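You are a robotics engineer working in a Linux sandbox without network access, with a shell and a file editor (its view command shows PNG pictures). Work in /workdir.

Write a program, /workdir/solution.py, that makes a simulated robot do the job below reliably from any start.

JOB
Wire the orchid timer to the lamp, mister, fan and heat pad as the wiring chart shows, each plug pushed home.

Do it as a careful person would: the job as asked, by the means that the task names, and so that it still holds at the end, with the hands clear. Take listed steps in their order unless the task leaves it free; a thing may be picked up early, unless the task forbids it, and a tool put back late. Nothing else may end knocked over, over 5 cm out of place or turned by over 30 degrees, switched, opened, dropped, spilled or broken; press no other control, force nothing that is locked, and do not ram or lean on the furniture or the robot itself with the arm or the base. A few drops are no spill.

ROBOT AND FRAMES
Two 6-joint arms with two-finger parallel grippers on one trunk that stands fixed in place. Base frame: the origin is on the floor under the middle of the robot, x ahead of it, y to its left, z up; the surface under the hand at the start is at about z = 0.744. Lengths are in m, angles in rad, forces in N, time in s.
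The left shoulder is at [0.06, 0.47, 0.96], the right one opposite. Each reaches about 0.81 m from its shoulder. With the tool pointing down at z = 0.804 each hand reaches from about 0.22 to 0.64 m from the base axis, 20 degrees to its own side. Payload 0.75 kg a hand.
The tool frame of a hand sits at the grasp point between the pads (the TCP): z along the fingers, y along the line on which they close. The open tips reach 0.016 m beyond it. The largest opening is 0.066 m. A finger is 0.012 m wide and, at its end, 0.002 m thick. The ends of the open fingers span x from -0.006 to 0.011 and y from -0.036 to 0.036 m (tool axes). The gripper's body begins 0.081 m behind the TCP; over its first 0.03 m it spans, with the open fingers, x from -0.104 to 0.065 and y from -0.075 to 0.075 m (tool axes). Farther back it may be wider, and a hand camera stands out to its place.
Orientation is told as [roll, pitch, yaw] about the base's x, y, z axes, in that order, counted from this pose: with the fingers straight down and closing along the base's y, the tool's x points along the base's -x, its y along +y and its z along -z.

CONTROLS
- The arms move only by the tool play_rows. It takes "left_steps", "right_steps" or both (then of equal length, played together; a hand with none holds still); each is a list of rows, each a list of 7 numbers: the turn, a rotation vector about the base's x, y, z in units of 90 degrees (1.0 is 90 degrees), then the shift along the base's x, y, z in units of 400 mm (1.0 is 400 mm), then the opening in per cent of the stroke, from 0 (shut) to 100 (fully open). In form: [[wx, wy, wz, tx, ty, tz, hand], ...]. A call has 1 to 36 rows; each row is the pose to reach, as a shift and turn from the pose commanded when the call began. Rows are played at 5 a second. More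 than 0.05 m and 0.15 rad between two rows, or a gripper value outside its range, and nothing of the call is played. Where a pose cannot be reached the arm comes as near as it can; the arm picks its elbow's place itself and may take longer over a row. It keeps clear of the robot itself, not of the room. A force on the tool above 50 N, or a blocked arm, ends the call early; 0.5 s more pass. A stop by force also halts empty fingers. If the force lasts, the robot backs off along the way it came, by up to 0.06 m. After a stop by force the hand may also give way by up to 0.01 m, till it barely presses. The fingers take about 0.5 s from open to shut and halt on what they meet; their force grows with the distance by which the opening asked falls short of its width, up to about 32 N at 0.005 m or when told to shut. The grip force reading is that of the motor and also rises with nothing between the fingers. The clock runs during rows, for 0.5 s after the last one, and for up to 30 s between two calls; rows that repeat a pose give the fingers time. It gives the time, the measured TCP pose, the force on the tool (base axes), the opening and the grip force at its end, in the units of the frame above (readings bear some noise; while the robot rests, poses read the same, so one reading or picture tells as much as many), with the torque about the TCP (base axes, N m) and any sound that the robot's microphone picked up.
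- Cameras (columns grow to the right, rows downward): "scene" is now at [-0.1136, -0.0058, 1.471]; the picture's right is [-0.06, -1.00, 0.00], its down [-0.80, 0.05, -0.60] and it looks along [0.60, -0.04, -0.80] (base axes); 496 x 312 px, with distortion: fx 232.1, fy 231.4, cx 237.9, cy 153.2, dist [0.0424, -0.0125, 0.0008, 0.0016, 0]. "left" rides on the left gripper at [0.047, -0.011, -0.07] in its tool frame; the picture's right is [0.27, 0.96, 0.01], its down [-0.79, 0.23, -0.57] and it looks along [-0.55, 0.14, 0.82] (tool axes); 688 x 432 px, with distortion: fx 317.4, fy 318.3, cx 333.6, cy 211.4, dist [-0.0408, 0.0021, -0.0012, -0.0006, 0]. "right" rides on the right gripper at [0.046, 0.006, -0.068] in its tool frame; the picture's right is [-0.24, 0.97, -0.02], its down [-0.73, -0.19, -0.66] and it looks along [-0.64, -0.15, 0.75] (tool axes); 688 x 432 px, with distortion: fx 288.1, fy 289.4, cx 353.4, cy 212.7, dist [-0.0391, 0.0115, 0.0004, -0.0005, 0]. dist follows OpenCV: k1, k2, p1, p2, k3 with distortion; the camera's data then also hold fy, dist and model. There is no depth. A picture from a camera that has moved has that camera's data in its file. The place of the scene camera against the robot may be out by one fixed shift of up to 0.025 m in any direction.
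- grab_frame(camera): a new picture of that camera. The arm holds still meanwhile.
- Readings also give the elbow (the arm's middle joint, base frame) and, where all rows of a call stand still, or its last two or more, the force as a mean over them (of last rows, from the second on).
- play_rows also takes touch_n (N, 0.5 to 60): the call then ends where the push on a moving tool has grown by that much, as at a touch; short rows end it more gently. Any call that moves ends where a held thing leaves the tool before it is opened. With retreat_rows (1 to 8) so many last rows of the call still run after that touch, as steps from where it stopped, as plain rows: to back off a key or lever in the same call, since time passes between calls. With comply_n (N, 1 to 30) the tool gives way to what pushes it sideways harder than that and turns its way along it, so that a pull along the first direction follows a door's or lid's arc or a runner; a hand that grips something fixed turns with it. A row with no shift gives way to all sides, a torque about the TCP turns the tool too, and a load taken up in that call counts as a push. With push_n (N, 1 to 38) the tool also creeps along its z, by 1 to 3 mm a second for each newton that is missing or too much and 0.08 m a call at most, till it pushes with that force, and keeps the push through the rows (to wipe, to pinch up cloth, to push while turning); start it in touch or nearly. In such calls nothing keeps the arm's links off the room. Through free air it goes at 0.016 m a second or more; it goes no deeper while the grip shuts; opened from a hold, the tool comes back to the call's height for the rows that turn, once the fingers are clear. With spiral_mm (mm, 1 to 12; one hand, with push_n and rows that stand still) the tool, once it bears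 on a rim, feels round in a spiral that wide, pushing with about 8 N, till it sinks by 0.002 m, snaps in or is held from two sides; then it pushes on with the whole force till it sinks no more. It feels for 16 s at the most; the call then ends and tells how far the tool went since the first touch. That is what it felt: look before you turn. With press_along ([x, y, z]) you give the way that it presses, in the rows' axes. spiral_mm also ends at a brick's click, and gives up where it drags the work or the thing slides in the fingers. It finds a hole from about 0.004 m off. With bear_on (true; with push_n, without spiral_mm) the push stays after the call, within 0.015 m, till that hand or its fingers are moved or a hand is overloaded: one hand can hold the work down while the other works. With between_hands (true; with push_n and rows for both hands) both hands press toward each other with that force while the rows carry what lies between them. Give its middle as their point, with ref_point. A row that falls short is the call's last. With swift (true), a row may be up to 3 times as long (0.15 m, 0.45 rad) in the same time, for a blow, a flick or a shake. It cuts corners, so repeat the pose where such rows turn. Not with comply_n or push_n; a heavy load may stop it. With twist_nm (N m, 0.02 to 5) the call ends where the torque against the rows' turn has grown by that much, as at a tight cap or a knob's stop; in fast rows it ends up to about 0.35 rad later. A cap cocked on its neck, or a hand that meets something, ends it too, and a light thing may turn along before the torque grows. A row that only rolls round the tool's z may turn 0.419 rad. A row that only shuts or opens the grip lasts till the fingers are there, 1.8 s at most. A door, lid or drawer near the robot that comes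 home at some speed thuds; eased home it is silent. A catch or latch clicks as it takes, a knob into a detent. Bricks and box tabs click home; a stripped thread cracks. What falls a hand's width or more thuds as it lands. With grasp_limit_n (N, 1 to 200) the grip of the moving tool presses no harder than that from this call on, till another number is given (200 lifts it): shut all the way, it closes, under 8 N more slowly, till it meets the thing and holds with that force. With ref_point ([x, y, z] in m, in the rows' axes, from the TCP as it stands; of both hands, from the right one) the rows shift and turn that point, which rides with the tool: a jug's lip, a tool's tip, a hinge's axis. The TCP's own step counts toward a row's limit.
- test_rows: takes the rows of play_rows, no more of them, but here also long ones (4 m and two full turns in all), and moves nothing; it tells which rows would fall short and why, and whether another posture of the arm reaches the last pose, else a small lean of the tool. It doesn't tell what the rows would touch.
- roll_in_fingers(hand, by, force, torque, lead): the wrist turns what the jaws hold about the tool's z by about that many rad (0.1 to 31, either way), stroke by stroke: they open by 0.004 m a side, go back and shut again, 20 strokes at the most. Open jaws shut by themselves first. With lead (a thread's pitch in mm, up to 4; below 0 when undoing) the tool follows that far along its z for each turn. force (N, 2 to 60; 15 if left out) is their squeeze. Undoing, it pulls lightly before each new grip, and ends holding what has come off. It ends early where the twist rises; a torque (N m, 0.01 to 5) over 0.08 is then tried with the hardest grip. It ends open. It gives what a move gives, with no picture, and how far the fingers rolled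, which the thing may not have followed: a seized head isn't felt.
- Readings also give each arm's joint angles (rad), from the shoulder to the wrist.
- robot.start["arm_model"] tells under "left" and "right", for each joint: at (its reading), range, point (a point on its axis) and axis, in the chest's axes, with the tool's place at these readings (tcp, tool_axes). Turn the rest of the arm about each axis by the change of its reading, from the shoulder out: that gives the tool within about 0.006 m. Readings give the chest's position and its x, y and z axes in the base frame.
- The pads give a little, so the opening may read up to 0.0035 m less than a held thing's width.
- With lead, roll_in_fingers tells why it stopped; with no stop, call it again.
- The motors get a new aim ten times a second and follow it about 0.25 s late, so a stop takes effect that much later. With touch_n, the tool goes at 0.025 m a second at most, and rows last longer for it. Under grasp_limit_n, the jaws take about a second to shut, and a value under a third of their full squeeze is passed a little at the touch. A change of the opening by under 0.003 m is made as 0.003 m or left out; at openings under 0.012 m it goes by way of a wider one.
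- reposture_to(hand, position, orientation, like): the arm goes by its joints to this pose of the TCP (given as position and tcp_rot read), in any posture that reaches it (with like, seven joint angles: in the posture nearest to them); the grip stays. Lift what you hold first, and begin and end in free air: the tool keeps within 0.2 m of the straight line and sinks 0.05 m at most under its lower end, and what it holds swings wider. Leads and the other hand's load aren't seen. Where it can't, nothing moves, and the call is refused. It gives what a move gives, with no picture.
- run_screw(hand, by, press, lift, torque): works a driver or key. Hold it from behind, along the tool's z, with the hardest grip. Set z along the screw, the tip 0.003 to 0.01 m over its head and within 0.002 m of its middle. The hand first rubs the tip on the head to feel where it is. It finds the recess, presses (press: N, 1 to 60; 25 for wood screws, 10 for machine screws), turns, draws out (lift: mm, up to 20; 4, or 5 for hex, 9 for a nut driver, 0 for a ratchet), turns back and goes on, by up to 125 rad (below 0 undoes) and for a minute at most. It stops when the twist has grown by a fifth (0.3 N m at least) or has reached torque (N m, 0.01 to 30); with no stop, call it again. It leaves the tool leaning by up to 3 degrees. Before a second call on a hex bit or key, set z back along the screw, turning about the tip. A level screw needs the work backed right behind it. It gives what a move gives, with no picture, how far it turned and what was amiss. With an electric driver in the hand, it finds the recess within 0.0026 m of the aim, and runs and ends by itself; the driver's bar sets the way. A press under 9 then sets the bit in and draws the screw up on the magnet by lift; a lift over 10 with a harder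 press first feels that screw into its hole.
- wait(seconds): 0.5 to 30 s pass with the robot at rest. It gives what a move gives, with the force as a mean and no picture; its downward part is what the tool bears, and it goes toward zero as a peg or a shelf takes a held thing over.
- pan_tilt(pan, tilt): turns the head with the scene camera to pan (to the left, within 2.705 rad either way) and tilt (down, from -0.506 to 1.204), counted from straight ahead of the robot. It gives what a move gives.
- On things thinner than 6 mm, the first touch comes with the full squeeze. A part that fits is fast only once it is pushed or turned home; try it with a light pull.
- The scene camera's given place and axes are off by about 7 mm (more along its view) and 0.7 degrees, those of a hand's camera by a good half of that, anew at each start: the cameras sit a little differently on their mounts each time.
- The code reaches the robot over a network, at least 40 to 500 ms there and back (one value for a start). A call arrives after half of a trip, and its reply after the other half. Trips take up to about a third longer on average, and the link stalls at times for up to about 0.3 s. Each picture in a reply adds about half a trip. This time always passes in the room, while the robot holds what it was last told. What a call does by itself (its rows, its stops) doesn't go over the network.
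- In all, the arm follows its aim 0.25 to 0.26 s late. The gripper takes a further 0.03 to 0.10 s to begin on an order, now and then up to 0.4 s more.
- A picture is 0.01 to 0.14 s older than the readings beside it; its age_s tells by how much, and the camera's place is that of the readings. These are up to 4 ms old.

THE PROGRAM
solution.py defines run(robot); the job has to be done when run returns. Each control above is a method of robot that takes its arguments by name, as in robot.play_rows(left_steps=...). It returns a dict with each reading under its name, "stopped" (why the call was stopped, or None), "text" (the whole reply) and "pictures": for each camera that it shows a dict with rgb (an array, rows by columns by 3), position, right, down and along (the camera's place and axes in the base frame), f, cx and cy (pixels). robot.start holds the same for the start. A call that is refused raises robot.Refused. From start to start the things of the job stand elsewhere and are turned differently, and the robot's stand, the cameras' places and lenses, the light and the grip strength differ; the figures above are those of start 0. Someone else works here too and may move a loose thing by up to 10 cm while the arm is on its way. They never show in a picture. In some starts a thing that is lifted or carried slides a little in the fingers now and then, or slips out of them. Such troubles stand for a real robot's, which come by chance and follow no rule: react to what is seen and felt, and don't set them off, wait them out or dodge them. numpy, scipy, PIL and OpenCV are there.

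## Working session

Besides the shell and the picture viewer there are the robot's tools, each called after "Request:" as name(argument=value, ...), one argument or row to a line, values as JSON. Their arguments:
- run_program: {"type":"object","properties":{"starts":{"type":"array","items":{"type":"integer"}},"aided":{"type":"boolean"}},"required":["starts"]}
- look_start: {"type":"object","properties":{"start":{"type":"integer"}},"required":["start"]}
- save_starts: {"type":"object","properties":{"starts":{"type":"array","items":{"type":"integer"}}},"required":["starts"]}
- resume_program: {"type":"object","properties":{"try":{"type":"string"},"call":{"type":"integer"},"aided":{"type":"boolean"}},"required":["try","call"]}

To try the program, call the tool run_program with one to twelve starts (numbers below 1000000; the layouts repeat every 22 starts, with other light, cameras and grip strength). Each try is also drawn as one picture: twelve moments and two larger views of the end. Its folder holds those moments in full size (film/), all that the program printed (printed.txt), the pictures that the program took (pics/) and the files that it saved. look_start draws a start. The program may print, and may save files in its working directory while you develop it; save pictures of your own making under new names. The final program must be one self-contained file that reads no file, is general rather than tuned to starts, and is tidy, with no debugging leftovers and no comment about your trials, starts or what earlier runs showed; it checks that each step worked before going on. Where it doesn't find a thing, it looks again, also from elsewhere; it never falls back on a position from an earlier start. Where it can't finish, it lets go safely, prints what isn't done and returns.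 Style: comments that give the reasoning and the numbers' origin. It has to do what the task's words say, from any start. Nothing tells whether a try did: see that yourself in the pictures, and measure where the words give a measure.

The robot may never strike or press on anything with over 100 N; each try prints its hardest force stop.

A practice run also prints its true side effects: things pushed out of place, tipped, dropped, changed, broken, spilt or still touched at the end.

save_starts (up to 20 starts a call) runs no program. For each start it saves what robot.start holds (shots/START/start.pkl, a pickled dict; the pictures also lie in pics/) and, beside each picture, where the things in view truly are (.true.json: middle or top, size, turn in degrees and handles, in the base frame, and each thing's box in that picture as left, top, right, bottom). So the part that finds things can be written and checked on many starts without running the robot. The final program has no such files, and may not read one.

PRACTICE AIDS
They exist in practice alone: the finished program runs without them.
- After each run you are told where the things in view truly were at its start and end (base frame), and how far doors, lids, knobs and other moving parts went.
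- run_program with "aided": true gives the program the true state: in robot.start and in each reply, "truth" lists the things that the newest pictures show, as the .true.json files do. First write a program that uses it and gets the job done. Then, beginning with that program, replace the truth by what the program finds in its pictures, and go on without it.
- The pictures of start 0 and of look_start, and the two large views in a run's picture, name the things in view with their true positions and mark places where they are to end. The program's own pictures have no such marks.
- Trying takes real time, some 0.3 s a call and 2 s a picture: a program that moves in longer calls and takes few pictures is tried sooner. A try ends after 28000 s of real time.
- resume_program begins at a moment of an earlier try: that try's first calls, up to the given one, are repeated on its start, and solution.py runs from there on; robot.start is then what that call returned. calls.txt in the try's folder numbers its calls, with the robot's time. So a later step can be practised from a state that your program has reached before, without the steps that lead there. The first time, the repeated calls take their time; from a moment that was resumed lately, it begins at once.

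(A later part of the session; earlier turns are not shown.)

```bash
cd /workdir && wc -l src/*.py && cat src/f_plan.py
```

```text
   126 src/a_base.py
   303 src/b_arm.py
   220 src/c_board.py
    56 src/c_chart.py
   355 src/d_leads.py
   106 src/e_close.py
   327 src/f_plan.py
   407 src/g_job.py
  1900 total


# ---------------------------------------------------------------- what to do next

TILTS = np.arange(-10, 36, 2.5) * DEG
LEANS = np.arange(-35, 36, 5) * DEG
NARROW = 0.021  # the opening that takes a plug with 4 mm to spare on each side

# The arm takes the plug with this hold, at the grasp (the plug itself or a place on its cable), and pushes
# it into the port if the step is direct. If not, or if that fails, it lays the plug down at the spot.
Step = collections.namedtuple("Step", "cost arm plug hold grasp spot port direct", defaults=[None] * 7)


def hold_at(tilt, backward=False):
    """The hold on a plug that is taken off the table with the finger tips just touching it.
    The pads then bear a little behind the body's middle, which leaves its front free."""
    axes = np.swapaxes(hand_axes(np.pi * backward, tilt), -1, -2)
    pad, down = np.array([0, 0, 0.0105]), -axes[..., Z]
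    lowest = np.max(down @ (np.array([[0.011, 0, 0.016], [-0.0015, 0, 0.016]]) - pad).T, -1)
    return Pose(pad + (lowest - BODY[Z])[..., None] * down, axes)


def strain(arm, position, axes):
    """A cost for working at these poses: 0 if easy, infinite if the arm cannot get there and away again."""
    joints = arm.joints_for(position, axes)
    cost = (np.maximum((joints[..., 2] - 1.0) / -0.2, 0) ** 2 + np.maximum((joints[..., 4] - 0.5) / -0.15, 0) ** 2
            + np.maximum((abs(joints[..., 3]) - 1.2) / 0.6, 0) ** 2)
    # The robot holds the gripper's body off its own platform: from x = 0.14 on as a rule, from 0.168 at the most.
    cost += 3 * crowding(arm.rearmost(joints), 0.155, 0.18)
    away = [arm.joints_for(position + 0.05 * way, axes) for way in (UP, -axes[..., Z])]
    return np.where(comfortable(np.array(away + [joints])).all(0), cost, np.inf)


def crowding(clearance, least, ample):
    """A cost that rises from 0 at ample clearance to 2 at the least that will do, and is infinite below."""
    return np.where(clearance < least, np.inf, 2 * np.maximum((ample - clearance) / (ample - least), 0) ** 2)


def twists(plug, places):
    """Whether a plug would be carried over its own lead on the way to these places, which leaves a twist in it."""
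    own = np.vstack([plug.cable[15:], plug.mate.to_base(grid([-0.01, 0, 0.01], [0], [0]))])
    return cKDTree(own[:, :2]).query(np.linspace(plug.centre, places, 40)[..., :2])[0].min(0) < 0.007


def loop(plug):
    """Where a plug's lead crosses or touches itself, as two indices into its cable; None if it does not."""
    apart = length(plug.cable[:, None, :2] - plug.cable[:, :2]) + np.tri(len(plug.cable), k=15)
    return np.unravel_index(apart.argmin(), apart.shape) if apart.min() < 0.005 else None


def turning(cable):
    """By how much a stretch of cable turns to the left, all in all."""
    return wrap(np.diff(bearing(np.diff(cable, axis=0)))).sum()


def cheapest(steps):
    return min(steps, key=lambda step: step.cost, default=Step(np.inf))


class Planner:
    """Chooses the next step from a survey. The longer the job has stalled, the
    more it puts up with, and the more chance has a say, so that it tries something else."""

    def __init__(self, survey, arms, solids, wiring, stalls):
        self.survey, self.board, self.plugs, self.arms, self.stalls = survey, survey.board, survey.plugs, arms, stalls
        self.partner = dict(wiring + [pair[::-1] for pair in wiring])
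        self.seated = {plug.port: plug for plug in self.plugs if plug.port is not None}
        self.free = frozenset(self.partner) - set(self.seated)
        self.loose = [plug for plug in self.plugs if plug.port is None]
        self.table = self.board.origin[Z] - PORT_HEIGHT
        box = grid(np.linspace(-0.03, 0.012, 8), [-0.007, 0.007], [-0.007, 0.007])
        self.solids = {port: plug.to_base(box) for port, plug in self.seated.items()}
        self.solids["room"] = np.vstack([solids, survey.clutter, survey.clutter + 0.015 * UP])

    def whim(self, *shape):
        return 3 * max(self.stalls - 1, 0) * np.random.random(shape)

    # How the cables lie.

    @functools.lru_cache(64)
    def over(self, plug, index, other, other_index):
        """How likely it is that the plug's cable is the upper one where it meets the other's; that lies 4 mm higher."""
        (height, error), (other_height, other_error) = self.survey.height(plug.cable, index), self.survey.height(other.cable, other_index)
        return (1 + np.tanh(0.002 * (height - other_height) / (error ** 2 + other_error ** 2))) / 2

    def upper_end(self, plug):
        """Whether the plug's lead crosses itself with this end on top."""
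        return bool(loop(plug)) and self.over(plug, loop(plug)[0], plug, loop(plug)[1]) > 0.85

    def tangling(self, plug, places):
        """What it costs in loops and twists to lay the plug at these places."""
        if not self.upper_end(plug):
            return (3 + 12 * self.upper_end(plug.mate)) * twists(plug, places)
        # The loop opens when the upper end is lifted back to its own side of the lower one.
        ring = plug.cable[slice(*loop(plug))]
        aside = (places - plug.mate.centre) @ turn(Z, bearing(plug.mate.centre - ring[len(ring) // 2]))[:, Y]
        return 200 * np.clip(0.06 - np.sign(turning(ring)) * aside, 0, 0.1)

    # What a pose of the hand costs.

    def litter(self, but, stretch):
        """The ground plan of the loose plugs and the cables, but for one plug and a stretch of its cable.
        The sides of the fingers would brush these aside; only their tips must not come down on them."""
        outline = np.vstack([grid(np.linspace(-1, 1, 6), [-1, 1], [0]) * (BODY - 0.002), grid([-0.018, 0.019], [0], [0])])
        points = [plug.to_base(outline) for plug in self.loose if plug is not but] + [np.delete(but.cable, stretch, 0)]
        points += [plug.cable[:len(plug.cable) // 2 + 1] for plug in self.plugs if but not in (plug, plug.mate)]
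        return np.vstack(points) * [1, 1, 0] + (self.table + 0.004) * UP

    def cost_at(self, arm, position, axes, port=None):
        solids = np.vstack([points for name, points in self.solids.items() if name != port])
        near = solids[length(solids - position.reshape(-1, 3)[0]) < 0.25]
        lowest = position[..., Z] + np.min(axes[..., Z, :] @ BODY_CORNERS.T, -1)
        return strain(arm, position, axes) + crowding(
            np.minimum(hand_clearance(position, axes, NARROW, near), lowest - self.table - 0.005), 0.001, 0.008)

    def table_costs(self, arm, holds, thing, litter):
        """The cost of each of these holds on something that lies on the table."""
        position, axes = holds.tool_pose(thing.centre, thing.axes)
        least = -0.002 * max(self.stalls - 2, 0)
        return self.cost_at(arm, position, axes) + crowding(hand_clearance(position, axes, NARROW, litter), least, 0.004)

    def lean_costs(self, arm, holds, port):
        """The cost of each lean of the hand, with these holds on a plug that sits in the port."""
        position, axes = holds.tool_pose(plug_in(self.board, port).centre, self.board.axes @ turn(X, -LEANS))
        return self.cost_at(arm, position, axes, port) + (LEANS / 0.5) ** 2

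    @functools.lru_cache(16)
    def port_costs(self, arm, port):
        """The cost of each tilt and lean of the hand at the port."""
        # The waist is the softest joint, so the push should have little lever about it.
        lever = self.board.to_board(arm.shoulder)[Y] - PORTS[port, Y]
        return self.lean_costs(arm, hold_at(TILTS[:, None]), port) + (lever / 0.4) ** 4 + ((TILTS[:, None] - 0.38) / 0.25) ** 2

    def lean_for(self, arm, hold, port):
        costs = self.lean_costs(arm, hold, port)
        if costs.min() == np.inf:
            raise Trouble("a plug sat too badly in the fingers to reach its port")
        return LEANS[costs.argmin()]

    # The kinds of step.

    @functools.lru_cache(32)
    def picking_costs(self, arm, plug, alone):
        """The cost of each tilt of the hand at a loose plug, or what it would be with the other leads gone."""
        return self.table_costs(arm, hold_at(TILTS), plug, np.zeros((0, 3)) if alone else self.litter(plug, slice(4)))

    def seating(self, plug, port, arms=None, alone=False):
        """The best way to take a loose plug straight to a port."""
        steps = []
        for arm in (arms or self.arms) if plug.doubt < np.inf else ():
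            at_port = self.port_costs(arm, port).min(1)
            # The hold may come out a little different, so the next tilts should do as well.
            costs = (self.picking_costs(arm, plug, alone) + self.whim(len(TILTS))
                     + at_port + 3 * np.isinf(ndimage.maximum_filter(at_port, 3)))
            steps.append(Step(costs.min(), arm, plug, hold_at(TILTS[costs.argmin()]), plug, plug, port, True))
        return cheapest(steps)

    def takings(self, plug, arms):
        """All ways to get hold of a plug. Where the fingers cannot get at a loose one, its cable will do."""
        if plug.port is not None:
            return [Step(min(cost, 1000), arm, plug, hold_at(tilt), plug) for arm in arms
                    for tilt, cost in zip(TILTS, np.min(self.port_costs(arm, plug.port) + 50 * abs(LEANS - plug.lean), 1))]
        grasps = [(plug.doubt / 2 + self.whim(), plug, self.litter(plug, slice(4)))]
        for index in range(3, len(plug.cable) // 2 - 3, 2):
            grasp = Plug([*plug.cable[index, :2], self.table + BODY[Z]], bearing(plug.cable[index - 1] - plug.cable[index + 1]))
            grasp.cable = plug.cable[index:]
            aloft = max(plug.cable[index, Z] - grasp.centre[Z], 0)
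            # Close to a crossing it may be the wrong cable.
            litter = self.litter(plug, slice(max(index - 6, 0), index + 7))
            lonely = min(length(litter - grasp.centre).min(), 0.03)
            grasps.append((12 + 0.3 * index + 300 * aloft - 200 * lonely + self.whim(), grasp, litter))
        tilts = TILTS[:14:3]
        return [Step(extra + cost + 3 * backward + abs(tilt - 0.15), arm, plug, hold_at(tilt, backward), grasp)
                for (extra, grasp, litter), arm, backward in itertools.product(grasps, arms, (False, True))
                for tilt, cost in zip(tilts, self.table_costs(arm, hold_at(tilts, backward), grasp, litter))]

    def shifting(self, plug, port, arms=None):
        """The best way to lay a plug on a free spot, pointing at the board, from which it can go to the port."""
        litter = self.litter(plug, slice(50))
        spans = np.arange(-0.22, -0.07, 0.02), np.arange(-0.32, 0.33, 0.02), [BODY[Z] - PORT_HEIGHT], np.linspace(-0.8, 0.8, 5)
        options = grid(*spans)
        centres, headings = self.board.to_base(options[:, :3]), self.board.heading + options[:, 3]
        axes, way = turn(Z, headings), length(centres - plug.centre)
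        room = cKDTree(np.vstack([litter, *self.solids.values()])[:, :2]).query(centres[:, :2])[0]
        distance = length(options[:, :3] - PORTS[port])
        costs = (150 * np.maximum(0.045 - room, 0) + 5 * distance + abs(options[:, 3])
                 + 100 * np.maximum(0.06 - way, 0) + 10 * way + self.tangling(plug, centres) + self.whim(len(way))
                 + sum(self.harm(centres, other, other != self.partner[port]) for other in self.free - {port}) / 5)
        # The way on to the port is reckoned for all spots by the arms' reach, and for the best ones also by the room there.
        tool_poses = hold_at(TILTS).tool_pose(centres[:, None], axes[:, None])
        reach_costs = np.min([strain(arm, *tool_poses) + self.port_costs(arm, port).min(1) for arm in self.arms], (0, 2))
        # Its cable will shift the plug by a centimetre or two and turn it by up to 60 degrees, so the spots nearby count too.
        bounded = np.minimum(reach_costs / 2, 20 + 50 * distance).reshape(*map(len, spans))
        costs += ndimage.uniform_filter(bounded, (3, 3, 1, 9)).ravel()

        @functools.cache
        def onward(index):
            spot = Plug(centres[index], headings[index])
            cost = np.min([self.table_costs(arm, hold_at(TILTS), spot, litter) + self.port_costs(arm, port).min(1) for arm in self.arms])
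            return min(cost - min(reach_costs[index], 20), 20) / 2

        best = Step(np.inf)
        for step in sorted(self.takings(plug, arms or self.arms), key=lambda step: step.cost)[:25]:
            # Drawn by its cable, a plug trails behind the hand as on a stiff drawbar, which points back to where it lay.
            drawbar = plug.centre - step.grasp.centre
            places = centres - length(drawbar) * axes[..., X]
            turned = headings + (0 if step.grasp is plug else wrap(step.grasp.heading - bearing(drawbar)))
            positions, tool_axes = step.hold.tool_pose(places, turn(Z, turned))
            totals = (step.cost + costs + strain(step.arm, positions, tool_axes)
                      + length(drawbar) * (100 * abs(wrap(bearing(plug.centre - places) - headings)) + 50 * abs(wrap(bearing(drawbar) - headings))))
            if plug.mate.port is not None:
                tether = CABLE_LENGTH - Survey.STEP * (len(plug.cable) - len(step.grasp.cable))
                totals[length(places - plug.mate.centre) > 0.9 * tether] = np.inf
            for index in totals.argsort()[:100]:
                if totals[index] < best.cost:
                    cost = totals[index] + onward(index) + self.cost_at(step.arm, positions[index], tool_axes[index])
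                    best = cheapest([best, step._replace(cost=cost, spot=Plug(places[index], turned[index]), port=port)])
        return best

    def amended(self, step):
        """The step for the same arm, now that the plug's pose is known from close by."""
        self.picking_costs.cache_clear()
        new = self.seating(step.plug, step.port, [step.arm]) if step.direct else Step(np.inf)
        new = new if new.cost < np.inf else self.shifting(step.plug, step.port, [step.arm])
        if new.cost == np.inf:
            raise Trouble("a plug lay so that the hand could not take it")
        return new

    # The choice.

    def miswired(self):
        """Seated plugs that are known to share a lead, or a line of the chart, with the wrong one."""
        return [plug for port, plug in self.seated.items() if plug.certainty > max(10 - 3 * self.stalls, 2) and plug.mate.port != self.partner[port]
                and (plug.mate.port is not None or self.partner[port] in self.seated)]

    def harm(self, centres, port, last):
        """What it costs if plugs still lie at these places when the port is filled. Right under it they could
        hardly be seen or taken. If it is the last of its line, the lead settles on about half an ellipse; a plug
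        under that is hard to take, and one within it would lift the loop when it is taken out."""
        places, sides = self.board.to_board(centres)[..., :2], PORTS[[port, self.partner[port]], Y]
        half_axes = np.array([np.sqrt((0.94 * CABLE_LENGTH) ** 2 - min(np.ptp(sides), 0.35) ** 2), np.ptp(sides)]) / 2
        near, within = (length((places - [-0.035, sides.mean()]) / (half_axes + margin)) < 1 for margin in (0.025, -0.025))
        return 12 * (length((places - PORTS[port, :2]) / [0.115, 0.042]) < 1) + last * (6 * near - 3 * within)

    def sweep(self, plug, port, other):
        """What it costs if the other plug is still loose when this one is carried to the port. A cable that lies under
        another sweeps that toward the board, the farther the nearer both plugs are to the crossing."""
        own, others = np.nonzero(length(plug.cable[:40, None, :2] - other.cable[:60, :2]) < 0.005)
        if other in (plug, plug.mate) or not len(own):
            return 0
        shares = (1 - own / 40) * (1 - others / 60)
        way, room = shares.max() * length(self.board.to_board(plug.centre) - PORTS[port]), -0.04 - self.board.to_board(other.centre)[X]
        under = 1 - self.over(plug, own[shares.argmax()], other, others[shares.argmax()])
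        return (0.3 + 1.4 * under) * (200 * max(way - max(room, 0), 0) + 40 * way)

    def effort(self, plug, port, alone=True):
        """What it takes to get a plug to a port, with a stop on the way if need be."""
        # With its ends the wrong way round, the cable would be left with a loop in it.
        winding = turning(plug.cable) + wrap(plug.heading - self.board.heading) - wrap(plug.mate.heading - self.board.heading)
        return (min(self.seating(plug, port, alone=alone).cost, 14) + 15 * length(self.board.to_board(plug.centre) - PORTS[port])
                + 12 * ((winding > 0) != (port < self.partner[port])))

    def plans(self):
        """For each (plug, port) that could be done next, the best order of the rest of the job; the best plan first."""
        pairs = list(itertools.product(self.loose, self.free))
        effort = {pair: self.effort(*pair) for pair in pairs}
        # A plug that has to be drawn into the open anyway should be drawn early, while few cables are about.
        stuck = {plug for plug in self.loose if all(self.picking_costs(arm, plug, True).min() == np.inf for arm in self.arms)}
        harm = {(plug, port, last): self.harm(plug.centre, port, last) + 2 * (plug in stuck) for plug, port in pairs for last in (False, True)}
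        sweep = {(*pair, other): self.sweep(*pair, other) for pair in pairs for other in self.loose}
        # If a lead's ends are crossed, the first takes the second along; better to a unit than in among the timer's plugs.
        beginning = {(plug, port): 20 * twists(plug, plug_in(self.board, port).to_base([-0.03, 0, 0]))
                     + 25 * (bool(loop(plug)) and port in TIMER_PORTS) + 30 * (plug.mate in stuck and self.stalls > 0) for plug, port in pairs}
        # One lead should be finished before the next is begun, all the more if they could be mixed up.
        juggling = 5 if all(plug.certainty > SURE for plug in self.loose) else 10

        @functools.cache
        def options(loose, free, owed):
            """Owed are the second ends of the leads that are begun."""
            fresh = [(plug, port) for plug, port in pairs
                     if len(owed) < 2 + (self.stalls > 2) and {plug, plug.mate} <= loose and {port, self.partner[port]} <= free]
            found = []
            for plug, port in [*owed, *fresh]:
                last = (plug, port) in owed
                then_owed = owed - {(plug, port)} if last else owed | {(plug.mate, self.partner[port])}
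                cost, rest = next(iter(options(loose - {plug}, free - {port}, then_owed)), (0, []))
                cost += (effort[plug, port] + sum(harm[other, port, last] + sweep[plug, port, other] for other in loose - {plug})
                         + (0 if last else beginning[plug, port] + juggling * len(owed)))
                found.append((cost, [(plug, port)] + rest))
            return sorted(found, key=lambda option: option[0])

        def rank(option):
            cost, ((plug, port), *_) = option
            return cost - effort[plug, port] + self.effort(plug, port, False) + min(plug.doubt, 5) + 2 * self.whim()

        owed = frozenset((plug, port) for plug, port in pairs if plug.mate.port == self.partner[port])
        self.ranked = sorted((round(rank(o), 1) for o in options(frozenset(self.loose), self.free, owed)))  #DEV
        return [plan for _, plan in sorted(options(frozenset(self.loose), self.free, owed), key=rank)]

    def steps(self, faulty):
        """Steps that would help, the most wanted first. Some may be impossible."""
        # Of faulty plugs, those of the units come out first; at the timer there is less room.
        for plug in sorted(faulty, key=lambda plug: plug.port in TIMER_PORTS):
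            yield self.shifting(plug, plug.port)
        plans = self.plans()
        # Loops are opened early, while there is room.
        for plug, port in plans[0] if plans and self.stalls < 1.5 else ():
            if self.upper_end(plug):
                step = self.shifting(plug, port)
                yield step if step.cost < np.inf and self.tangling(plug, step.spot.centre) < 8 else Step(np.inf)
        for (plug, port), *rest in plans:
            for other, its_port in rest:
                if self.harm(other.centre, port, False) and self.stalls < 4:
                    yield self.shifting(other, its_port)
            if self.stalls < 3 or np.random.random() < 0.7:
                yield self.seating(plug, port)
            yield self.shifting(plug, port)
        # A lead that is free at both ends can be drawn out farther.
        for plug in self.loose:
            if plug.mate.port is not None and self.stalls >= 1:
                yield self.shifting(plug.mate, plug.mate.port)

    def next_step(self, faulty):
        for step in self.steps(faulty):
            if step.cost < np.inf:
                return step
        raise Trouble("no plug that is still to go in was found within reach")
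```

```bash
cd /workdir && cat src/d_leads.py
```

```text
# ---------------------------------------------------------------- the leads

# A plug's frame: the origin in the middle of its square body, x toward the pin, z up.
# The sizes are nominal; the plugs grow and shrink with the timer.
BODY = np.array([0.013, 0.0066, 0.0066])  # half sizes
PIN_TIP, TAIL = 0.0226, -0.0226  # the ends of the pin and of the cable's sleeve
CABLE_LENGTH = 0.392  # from sleeve to sleeve, the same for all four leads
TABLE_EDGE = -0.325  # the near edge, in the board's x
SURE = 15  # a pairing with more certainty than this is not in doubt; a lead that lies apart has about 60
PLATFORM_EDGE = 0.14  # the front of the robot's own black platform, in the base's x


class Plug:
    """A plug that lies on the table or, if it has a port, sits in it."""

    def __init__(self, centre, heading, port=None, lean=0.0, pitch=0.0):
        self.centre, self.heading, self.port, self.lean, self.pitch = np.array(centre), heading, port, lean, pitch
        self.sight = UP  # the line along which it was seen; it may lie higher up on that
        self.doubt = 0.0  # how little it looks like a plug; infinite if only its cable tells of it
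        self.mate = None  # the plug at the other end of its lead
        self.certainty = 0.0  # by how much the leads would fit worse without that pairing
        self.cable = np.zeros((0, 3))  # points along the lead, from this end on

    @property
    def axes(self):
        return turn(Z, self.heading) @ turn(Y, self.pitch) @ turn(X, -self.lean)

    def to_base(self, local):
        return self.centre + np.asarray(local) @ self.axes.T

    def to_plug(self, points):
        return (points - self.centre) @ self.axes

    def rules_out(self, centres):
        """Whether a plug with its middle there would have to pass through this one."""
        return length(self.to_plug(centres)[..., :2] / [0.027, 0.0115]) < 1

    def clashes(self, other):
        """Whether the two are one and the same, or two readings of one dark shape."""
        return self.port == other.port and self.rules_out(other.centre) and other.rules_out(self.centre)


def plug_in(board, port, lean=0.0):
    """A plug that is home in this port."""
    return Plug(board.to_base(board.ports[port] - [BODY[X] * board.scale, 0, 0]), board.heading, port, lean)


def join(a, b, cable, certainty):
    """Notes two plugs as the ends of one lead, and returns them."""
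    a.mate, b.mate, a.cable, b.cable = b, a, cable, cable[::-1]
    a.certainty = b.certainty = certainty
    return [a, b]


def plug_cues(picture, dark, centres, axes, scale):
    """What speaks for a plug at each of these poses: the contrast across the body's whole outline, across
    its front, its rear and the sleeve's sides, and how dark and how uneven it is within the body."""
    def darkness(local):
        return np.clip(sample(dark, picture.project(centres[:, None] + local @ axes.transpose(0, 2, 1))), 0.15, 0.9)

    half, eye = BODY * scale, unapply(axes, picture.position - centres)[:, None]
    rim = np.vstack([np.roll(grid(spots, [-1, 1], [-1, 1]), axis, 1)
                     for axis, spots in enumerate([[-0.8, -0.27, 0.27, 0.8], [-0.7, 0.7], [-0.7, 0.7]])])
    outward = np.trunc(rim)
    # An edge is on the outline if just one of its faces is turned to the camera. Seen end on, it counts for little.
    weight = ((eye * outward > half).sum(-1) == 1) * length(eye * outward)
    contrast = darkness(rim * half - 0.0014 * outward) - darkness(rim * half + 0.0014 * outward)
    body = [np.average(contrast, 1, weight * part + 1e-9) for part in (1, outward[:, X] > 0, outward[:, X] < 0)]
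    sleeve = grid(np.linspace(TAIL + 0.005, TAIL - 0.007, 4), [0], [0]) * scale
    aside = 0.006 * np.cross(eye, [1, 0, 0]) / length(eye[..., 1:])[..., None]
    around = np.hstack([darkness(sleeve + aside), darkness(sleeve - aside), darkness(-sleeve[2:])])
    inside = darkness(grid([-0.6, 0, 0.6], [-0.4, 0.4], [0]) * half)
    return np.array(body + [darkness(sleeve).mean(1) - around.mean(1), inside.mean(1), inside.std(1)])


def plug_scores(picture, dark, centres, axes, scale):
    """How well a plug at each of these poses fits the picture."""
    outline, _, _, sleeve, inside, _ = plug_cues(picture, dark, centres, axes, scale)
    return 0.75 * outline + 0.25 * sleeve - np.maximum(0.7 - inside, 0)


def find_plugs(picture, dark, centres, scale):
    """What may be plugs in the picture, with their middles near the given points."""
    centres = centres[sample(dark, picture.project(centres)) > 0.5]
    headings = np.tile(np.arange(0, 360, 12) * DEG, len(centres))
    centres = np.repeat(centres, 30, 0)
    scores = plug_scores(picture, dark, centres, turn(Z, headings), scale)
    nudges = grid(*[np.linspace(-0.0018, 0.0018, 7)] * 2, [0], np.arange(-10, 11, 2) * DEG)
    found = []
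    while len(scores) and scores.max() > 0.17:
        tried = np.r_[centres[scores.argmax()], headings[scores.argmax()]] + nudges
        fine = plug_scores(picture, dark, tried[:, :3], turn(Z, tried[:, 3]), scale)
        plug = Plug(tried[fine.argmax(), :3], wrap(tried[fine.argmax(), 3]))
        plug.sight = (picture.position - plug.centre) / (picture.position - plug.centre)[Z]
        # Beside another cable it can be unclear which end is which; then both readings are kept.
        scores[plug.rules_out(centres) & ((np.cos(headings - plug.heading) > -0.7) | (scores < scores.max() - 0.08))] = 0
        colour = cv2.getRectSubPix(picture.rgb, (5, 5), tuple(picture.project(plug.centre))).mean((0, 1))
        # The log odds of a plug against a knot of cables or a shadow, by logistic regression on labelled pictures.
        odds = (plug_cues(picture, dark, plug.centre[None], plug.axes[None], scale)[:, 0] @ [12.2, 3.5, 8.9, 1.7, 9.5, -14.6]
                - 10 * np.ptp(colour) / (colour.max() + 10) - 13)
        plug.doubt = 4 * np.logaddexp(0, 1.5 - odds)
        if plug.doubt < 25:
            found.append(plug)
    return found


def view_quality(arm, joints, points):
    """How well views show points of the table: 1 from straight above, falling
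    to 0 at 50 degrees aslant, and 0 behind the fingers."""
    sight = arm.camera_pose(joints)[0] - points
    steepness = np.maximum(1 - length(sight[..., :2]) / sight[..., Z] / np.tan(50 * DEG), 0)
    return steepness * arm.unmasked(arm.would_see(joints, points), 6)


def survey_views(arms, board):
    """Few views from above that together show the table before the board, as (arm, joints). They differ from call to call."""
    cells = board.to_base(grid(np.arange(-0.36, -0.015, 0.02), np.arange(-0.48, 0.49, 0.02), [-PORT_HEIGHT]))
    middle = np.all(abs(board.to_board(cells)[:, :2] - [-0.15, 0]) < [0.1, 0.37], 1)
    views, qualities = [], []
    for arm in arms:
        options = grid(np.array([-60, -30, 0, 30, 60]) * DEG, np.array([-30, -15, 0]) * DEG,
                       np.array([0, 15, 30]) * DEG * arm.side, [0.24, 0.32, 0.40],
                       np.arange(-0.05, 0.5, 0.1) * arm.side, [board.origin[Z] + 0.31])
        axes = hand_axes(*options[:, :3].T)
        position = np.random.normal(options[:, 3:], [0.01, 0.02, 0]) - axes @ arm.mount_position
        joints = arm.joints_for(position, axes)
        joints = joints[comfortable(joints) & board.well_clear(position, axes)]
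        views += [(arm, posture) for posture in joints]
        quality = np.minimum(view_quality(arm, joints[:, None], cells) / 0.3, 1)
        # Heights show only where the table is seen both from the left and from the right.
        aside = arm.camera_pose(joints)[0][:, None, Y] - cells[:, Y]
        qualities.append(np.hstack([quality] + [0.1 * quality * middle * (side * aside > 0.03) for side in (1, -1)]))
    qualities = np.vstack(qualities)
    chosen, covered = [], np.zeros(len(cells))
    while True:
        gains = np.maximum(qualities - covered, 0).sum(1)
        if gains.max() < 3:
            return [views[i] for i in sorted(chosen)]
        chosen.append(gains.argmax())
        covered = np.maximum(covered, qualities[chosen[-1]])


def first_few(keys, count):
    """The indices, in order, of the first few rows of each kind; rows are of a kind if they round alike."""
    kinds = np.round(keys).astype(np.int64) @ 4096 ** np.arange(keys.shape[1])
    order = np.argsort(kinds, kind="stable")
    rank = np.arange(len(kinds)) - np.searchsorted(kinds[order], kinds[order])
    return np.sort(order[rank < count])


class Survey:
    """The plugs and the run of the leads, from pictures taken from above."""

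    CELL, LEVEL, STEP = 0.0015, 0.003, 0.005
    CORNER = np.array([-0.40, -0.54, -PORT_HEIGHT - 0.003])  # of the mapped space, in the board's frame
    SHAPE = (15, 290, 720)  # levels, and cells along the board's x and y

    def __init__(self, board, views):
        self.board, self.plugs = board, []
        self.cells = board.to_base(self.CORNER + self.CELL * grid(range(self.SHAPE[1]), range(self.SHAPE[2]), [0]))
        self.cells = self.cells.reshape(self.SHAPE[1:] + (3,))
        self.pictures = [picture for _, picture in views]
        self.darks = [arm.darkness(picture, 0.35) for arm, picture in views]
        self.qualities = np.array([view_quality(arm, picture.joints, self.cells) for arm, picture in views], np.float32)
        self.dark = self.fill_space()
        self.clutter = self.other_things()

    def fill_space(self):
        """Darkness in the space over the table. A cable that hangs in the air shows
        at different places in different views; they agree at its true height."""
        total, weight = np.zeros(self.SHAPE, np.float32), np.zeros(self.SHAPE, np.float32)
        for picture, dark, quality in zip(self.pictures, self.darks, self.qualities):
            flat = np.dstack([np.clip(sample(dark, picture.project(self.cells)), 0, 1) * quality ** 2, quality ** 2])
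            x, y, z = self.board.to_board(picture.position) - self.CORNER
            for level in range(self.SHAPE[0]):
                # Seen from the camera, a higher level is the lowest one shrunk about the point under it.
                shrink = level * self.LEVEL / z
                change = np.array([[1 - shrink, 0, shrink * y / self.CELL], [0, 1 - shrink, shrink * x / self.CELL]])
                lifted = cv2.warpAffine(flat, change, self.SHAPE[:0:-1])
                total[level] += lifted[..., 0]
                weight[level] += lifted[..., 1]
        # Over the table's edge and under the robot's platform a cable may or may not be.
        unknown = (self.board.to_board(self.cells)[..., X] < TABLE_EDGE) | (self.cells[..., X] < PLATFORM_EDGE + 0.01) | (weight[2] < 1e-6)
        dark = total / np.maximum(weight, 1e-6)
        dark[:, unknown] = np.outer(np.arange(self.SHAPE[0]) == 2, np.clip(dark[2, unknown], 0.6, 0.75))
        return dark

    def shows(self, plug):
        """Whether it is dark where this plug should be."""
        points = self.board.to_board(plug.to_base(grid([0.004, -0.004, -0.011], [0], [0])))
        x, y, z = np.round((points - self.CORNER) / [self.CELL, self.CELL, self.LEVEL]).astype(int).T
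        return self.dark[z, x, y].min() > 0.55

    def loose_plugs(self, seated):
        """What may be plugs on the table, the likeliest first. Each is judged in the best view of it."""
        found = []
        best_view = ndimage.minimum_filter(self.qualities, (1, 25, 25)) + 0.01 * self.qualities
        best_view = np.where(best_view.max(0) > 0, best_view.argmax(0), -1)
        depth = self.board.to_board(self.cells)[..., X]
        table = (depth > TABLE_EDGE) & (depth < 0) & (self.cells[..., X] > PLATFORM_EDGE + 0.04)
        middles = self.cells + (0.003 + BODY[Z]) * UP
        known = np.reshape([plug.to_base(grid(np.linspace(TAIL, BODY[X], 8), [0], [0])) for plug in seated], (-1, 3))
        for index, (picture, dark) in enumerate(zip(self.pictures, self.darks)):
            thick = ndimage.distance_transform_edt(sample(dark, picture.project(middles)) > 0.5) * self.CELL > 0.0044
            places = middles[thick & (best_view == index) & table]
            found += [plug for plug in find_plugs(picture, dark, places, self.board.scale)
                      if np.all(length(picture.project(plug.centre) - picture.project(known)) > 8)]
        plugs = []
        for plug in sorted(found, key=lambda plug: plug.doubt):
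            if not any(other.rules_out(plug.centre) and np.cos(other.heading - plug.heading) > -0.5 for other in plugs):
                plugs.append(plug)
        return plugs

    def other_things(self):
        """Points of whatever is much redder or greener than the table."""
        cells, best = self.cells[::3, ::3] + 0.015 * UP, self.qualities[:, ::3, ::3]
        depth = self.board.to_board(cells)[..., X]
        odd = np.zeros(cells.shape[:2], bool)
        for index, picture in enumerate(self.pictures):
            red, green, _ = np.log(blur(picture.rgb, 1.5) + 25).transpose(2, 0, 1)
            hue = sample(red - green, picture.project(cells))
            table = (best[index] > 0) & (depth > TABLE_EDGE) & (depth < -0.02)
            odd |= table & (best.argmax(0) == index) & (abs(hue - np.median(hue[table])) > 0.45)
        return cells[odd]

    def discount(self, lines):
        """Dims dark lines that are accounted for, so that a cable is traced across them, but not along them."""
        for picture, dark in zip(self.pictures, self.darks):
            pixels = [picture.project(line).round().astype(np.int32) for line in lines]
            np.minimum(dark, cv2.polylines(np.ones(dark.shape), pixels, False, 0.5, 7), out=dark)
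        self.dark = self.fill_space()

    def trace(self, plug, ends):
        """Follows the cable from a plug along all smooth dark ways at once.
        Returns {end: (cost, points)} for the best way to each of the ends that is reached,
        and under None the best way of a cable's length, wherever it ends."""
        turns, climbs = grid(np.arange(-4, 5) * 0.075, [-1, 0, 1]).T
        cell = np.array([self.CELL, self.CELL, self.LEVEL])
        others = [other for other in ends if other is not plug]
        tails = self.board.to_board(np.array([end.to_base([TAIL * self.board.scale, 0, 0]) for end in [plug] + others]))
        arrivals = np.array([other.heading for other in others]) - self.board.heading
        points, heading, cost = tails[:1], np.array([plug.heading - self.board.heading + np.pi]), np.zeros(1)
        history, ways = [(points, [0])], {}

        def way_to(state):
            way = []
            for earlier, parents in reversed(history):
                way.append(earlier[state])
                state = parents[state]
            return self.board.to_base(way[::-1])

        for step in range(1, int(1.06 * CABLE_LENGTH / self.STEP)):
            parent = np.repeat(np.arange(len(cost)), len(turns))
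            heading = (heading[:, None] + turns).ravel()
            points = points[parent] + np.c_[self.STEP * np.cos(heading), self.STEP * np.sin(heading),
                                            self.LEVEL * np.tile(climbs, len(cost))]
            index = (points - self.CORNER) / cell
            dark = ndimage.map_coordinates(self.dark, index.T[[Z, X, Y]], order=1)
            cost = (cost[:, None] + 12 * turns ** 2 + 0.15 * abs(climbs)).ravel() + 6 * np.maximum(0.9 - dark, 0) ** 2
            # Keep the cheapest of like states, and a few states at each place, so that side branches live on.
            keep = np.argsort(cost)[:np.count_nonzero(cost < cost.min() + 14)]
            keep = keep[first_few(np.c_[index[keep], heading[keep] / 0.1], 1)]
            keep = keep[first_few(np.c_[points[keep, :2] / 0.008, heading[keep] / 0.6], 10)][:1500]
            points, heading, cost = points[keep], heading[keep], cost[keep]
            history.append((points, parent[keep]))
            if step == round(CABLE_LENGTH / self.STEP):
                ways[None] = cost[0], way_to(0)
            if step * self.STEP < 0.9 * CABLE_LENGTH:
                continue
            rest = unapply(turn(Z, heading)[:, None], tails[1:] - points[:, None])
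            total = (cost[:, None] + (rest[..., Y] / 0.003) ** 2 + 4 * wrap(arrivals - heading[:, None]) ** 2
                     + 0.15 * abs(rest[..., Z]) / self.LEVEL + ((step * self.STEP + rest[..., X] - CABLE_LENGTH) / 0.005) ** 2)
            total[length(rest[..., :2]) > 0.006] = np.inf
            for other, state, least in zip(others, total.argmin(0), total.min(0)):
                if least < ways.get(other, [np.inf])[0]:
                    ways[other] = least, way_to(state)
        return ways

    def height(self, cable, index):
        """The height of a cable about one of its points, from where its middle shows in the
        different views, and how far that may be off. It tells which strand is on top at a crossing."""
        points = cable[max(index - 5, 0):index + 6]
        across = np.cross(UP, np.gradient(points, axis=0))
        across /= length(across)[:, None]
        steps, (x, y) = np.linspace(-0.006, 0.006, 25), (self.board.to_board(points) - self.CORNER)[:, :2].T / self.CELL
        offsets, slants, weights = [], [], []
        for picture, dark, quality in zip(self.pictures, self.darks, self.qualities):
            profiles = np.maximum(sample(dark, picture.project(points[:, None] + steps[:, None] * across[:, None])) - 0.4, 1e-9)
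            sight = picture.position - points
            offsets.append(profiles @ steps / profiles.sum(1))
            slants.append((sight * across).sum(1) / sight[:, Z])
            alone = (profiles.max(1) > 0.2) & (profiles[:, [0, -1]].max(1) < 0.05)
            weights.append(alone * (sample(quality, np.c_[y, x]) > 0) + 1e-9)
        slants = slants - np.average(slants, 0, weights)
        worth = (weights * slants ** 2).sum()
        # A middle is found to about a millimetre, the calibration's errors included.
        return (weights * slants * (slants * points[:, Z] - offsets)).sum() / worth, 0.001 / np.sqrt(min(8 * worth, 1))

    def match(self, ends, known):
        """Pairs these ends so that their cables fit best. A pair whose cable cannot be followed
        counts only if it is known from before, or if it is left over to make the fourth lead."""
        ways = {plug: self.trace(plug, ends) for plug in ends}
        leads = []
        for a, b in itertools.combinations(ends, 2):
            forth, back = ways[a].get(b, (np.inf, None)), ways[b].get(a, (np.inf, None))
            cost, cable = forth if forth[0] <= back[0] else (back[0], back[1][::-1])
            before = known.get((a, b), 0)
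            # A lead is believed if it costs under 70; a plain one costs about 10.
            guessed = cost > 58 and not before
            if cost > 70:
                cable = np.vstack([ways[a][None][1][:20], ways[b][None][1][20::-1]])
            gain = 70 - min(cost, 58 - 0.6 * before) - a.doubt - b.doubt + before / 2
            if gain > 6 * guessed and length(cable[0] - cable[-1]) < CABLE_LENGTH and not a.clashes(b):
                leads.append((guessed, gain, a, b, cable))
        leads.sort(key=lambda lead: lead[0])
        missing, choices = (len(PORTS) - len(self.plugs)) // 2, [(0, [], set())]
        for index, (guessed, gain, a, b, _) in enumerate(leads):
            rivals = {plug for plug in ends for end in (a, b) if end.clashes(plug)}
            choices += [(total + gain, chosen + [index], used | rivals) for total, chosen, used in choices
                        if guessed * (missing - 1) <= len(chosen) < missing and not used & {a, b}]
        most, best, _ = max(choices, key=lambda choice: choice[0])
        for index in best:
            *_, a, b, cable = leads[index]
            margin, before = most - max(total for total, chosen, _ in choices if index not in chosen), known.get((a, b), 0)
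            self.plugs += join(a, b, cable, max(margin - before, min(margin, before)))
            a.cost = b.cost = 70 - leads[index][1] + before / 2  #DEV

    def pair_up(self, seated, earlier):
        """Finds the loose plugs, settles which plugs share a lead, and drops what turns out to be
        no plug. Pairs among the earlier plugs that still lie where they did keep their certainty."""
        ends = (seated + self.loose_plugs(seated))[:14]
        self.found = list(ends)  #DEV
        same = {plug: old for plug in ends for old in earlier if plug.port == old.port
                and length(plug.centre - old.centre) < 0.01 and abs(wrap(plug.heading - old.heading)) < 25 * DEG}
        known = {(a, b): min(same[a].certainty, 30) for a, b in itertools.combinations(same, 2) if same[a].mate is same[b]}
        # The board's front edge is a dark line, too.
        self.discount([self.board.to_base(grid([-0.011], np.linspace(-0.38, 0.38, 40), [z])) for z in (-0.035, -0.028, -0.021, -0.014)])
        # Wired leads are taken off the map first; that leaves fewer crossings at which to go astray.
        for a, b in known:
            cost, cable = self.trace(a, [b]).get(b, (np.inf, None)) if b in seated and known[a, b] > SURE else (np.inf, None)
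            if cost < 40:
                self.plugs += join(a, b, cable, 30)
                a.cost = b.cost = cost  #DEV
        self.discount([plug.cable for plug in self.plugs])
        self.match([plug for plug in ends if not plug.mate], known)
        # Where a lead's other end is hidden, the cable's length tells about where it is.
        for plug in ends:
            if (plug in seated or (plug.doubt < 7 and len(self.plugs) < len(PORTS))) and not any(map(plug.clashes, self.plugs)):
                self.discount([other.cable for other in self.plugs])
                cable = self.trace(plug, [])[None][1]
                along = (cable[-1] - cable[-4]) * [1, 1, 0]
                hidden = Plug(cable[-1] - TAIL * along / length(along), bearing(along))
                hidden.doubt = np.inf
                self.plugs += join(plug, hidden, cable, 0.0)
```

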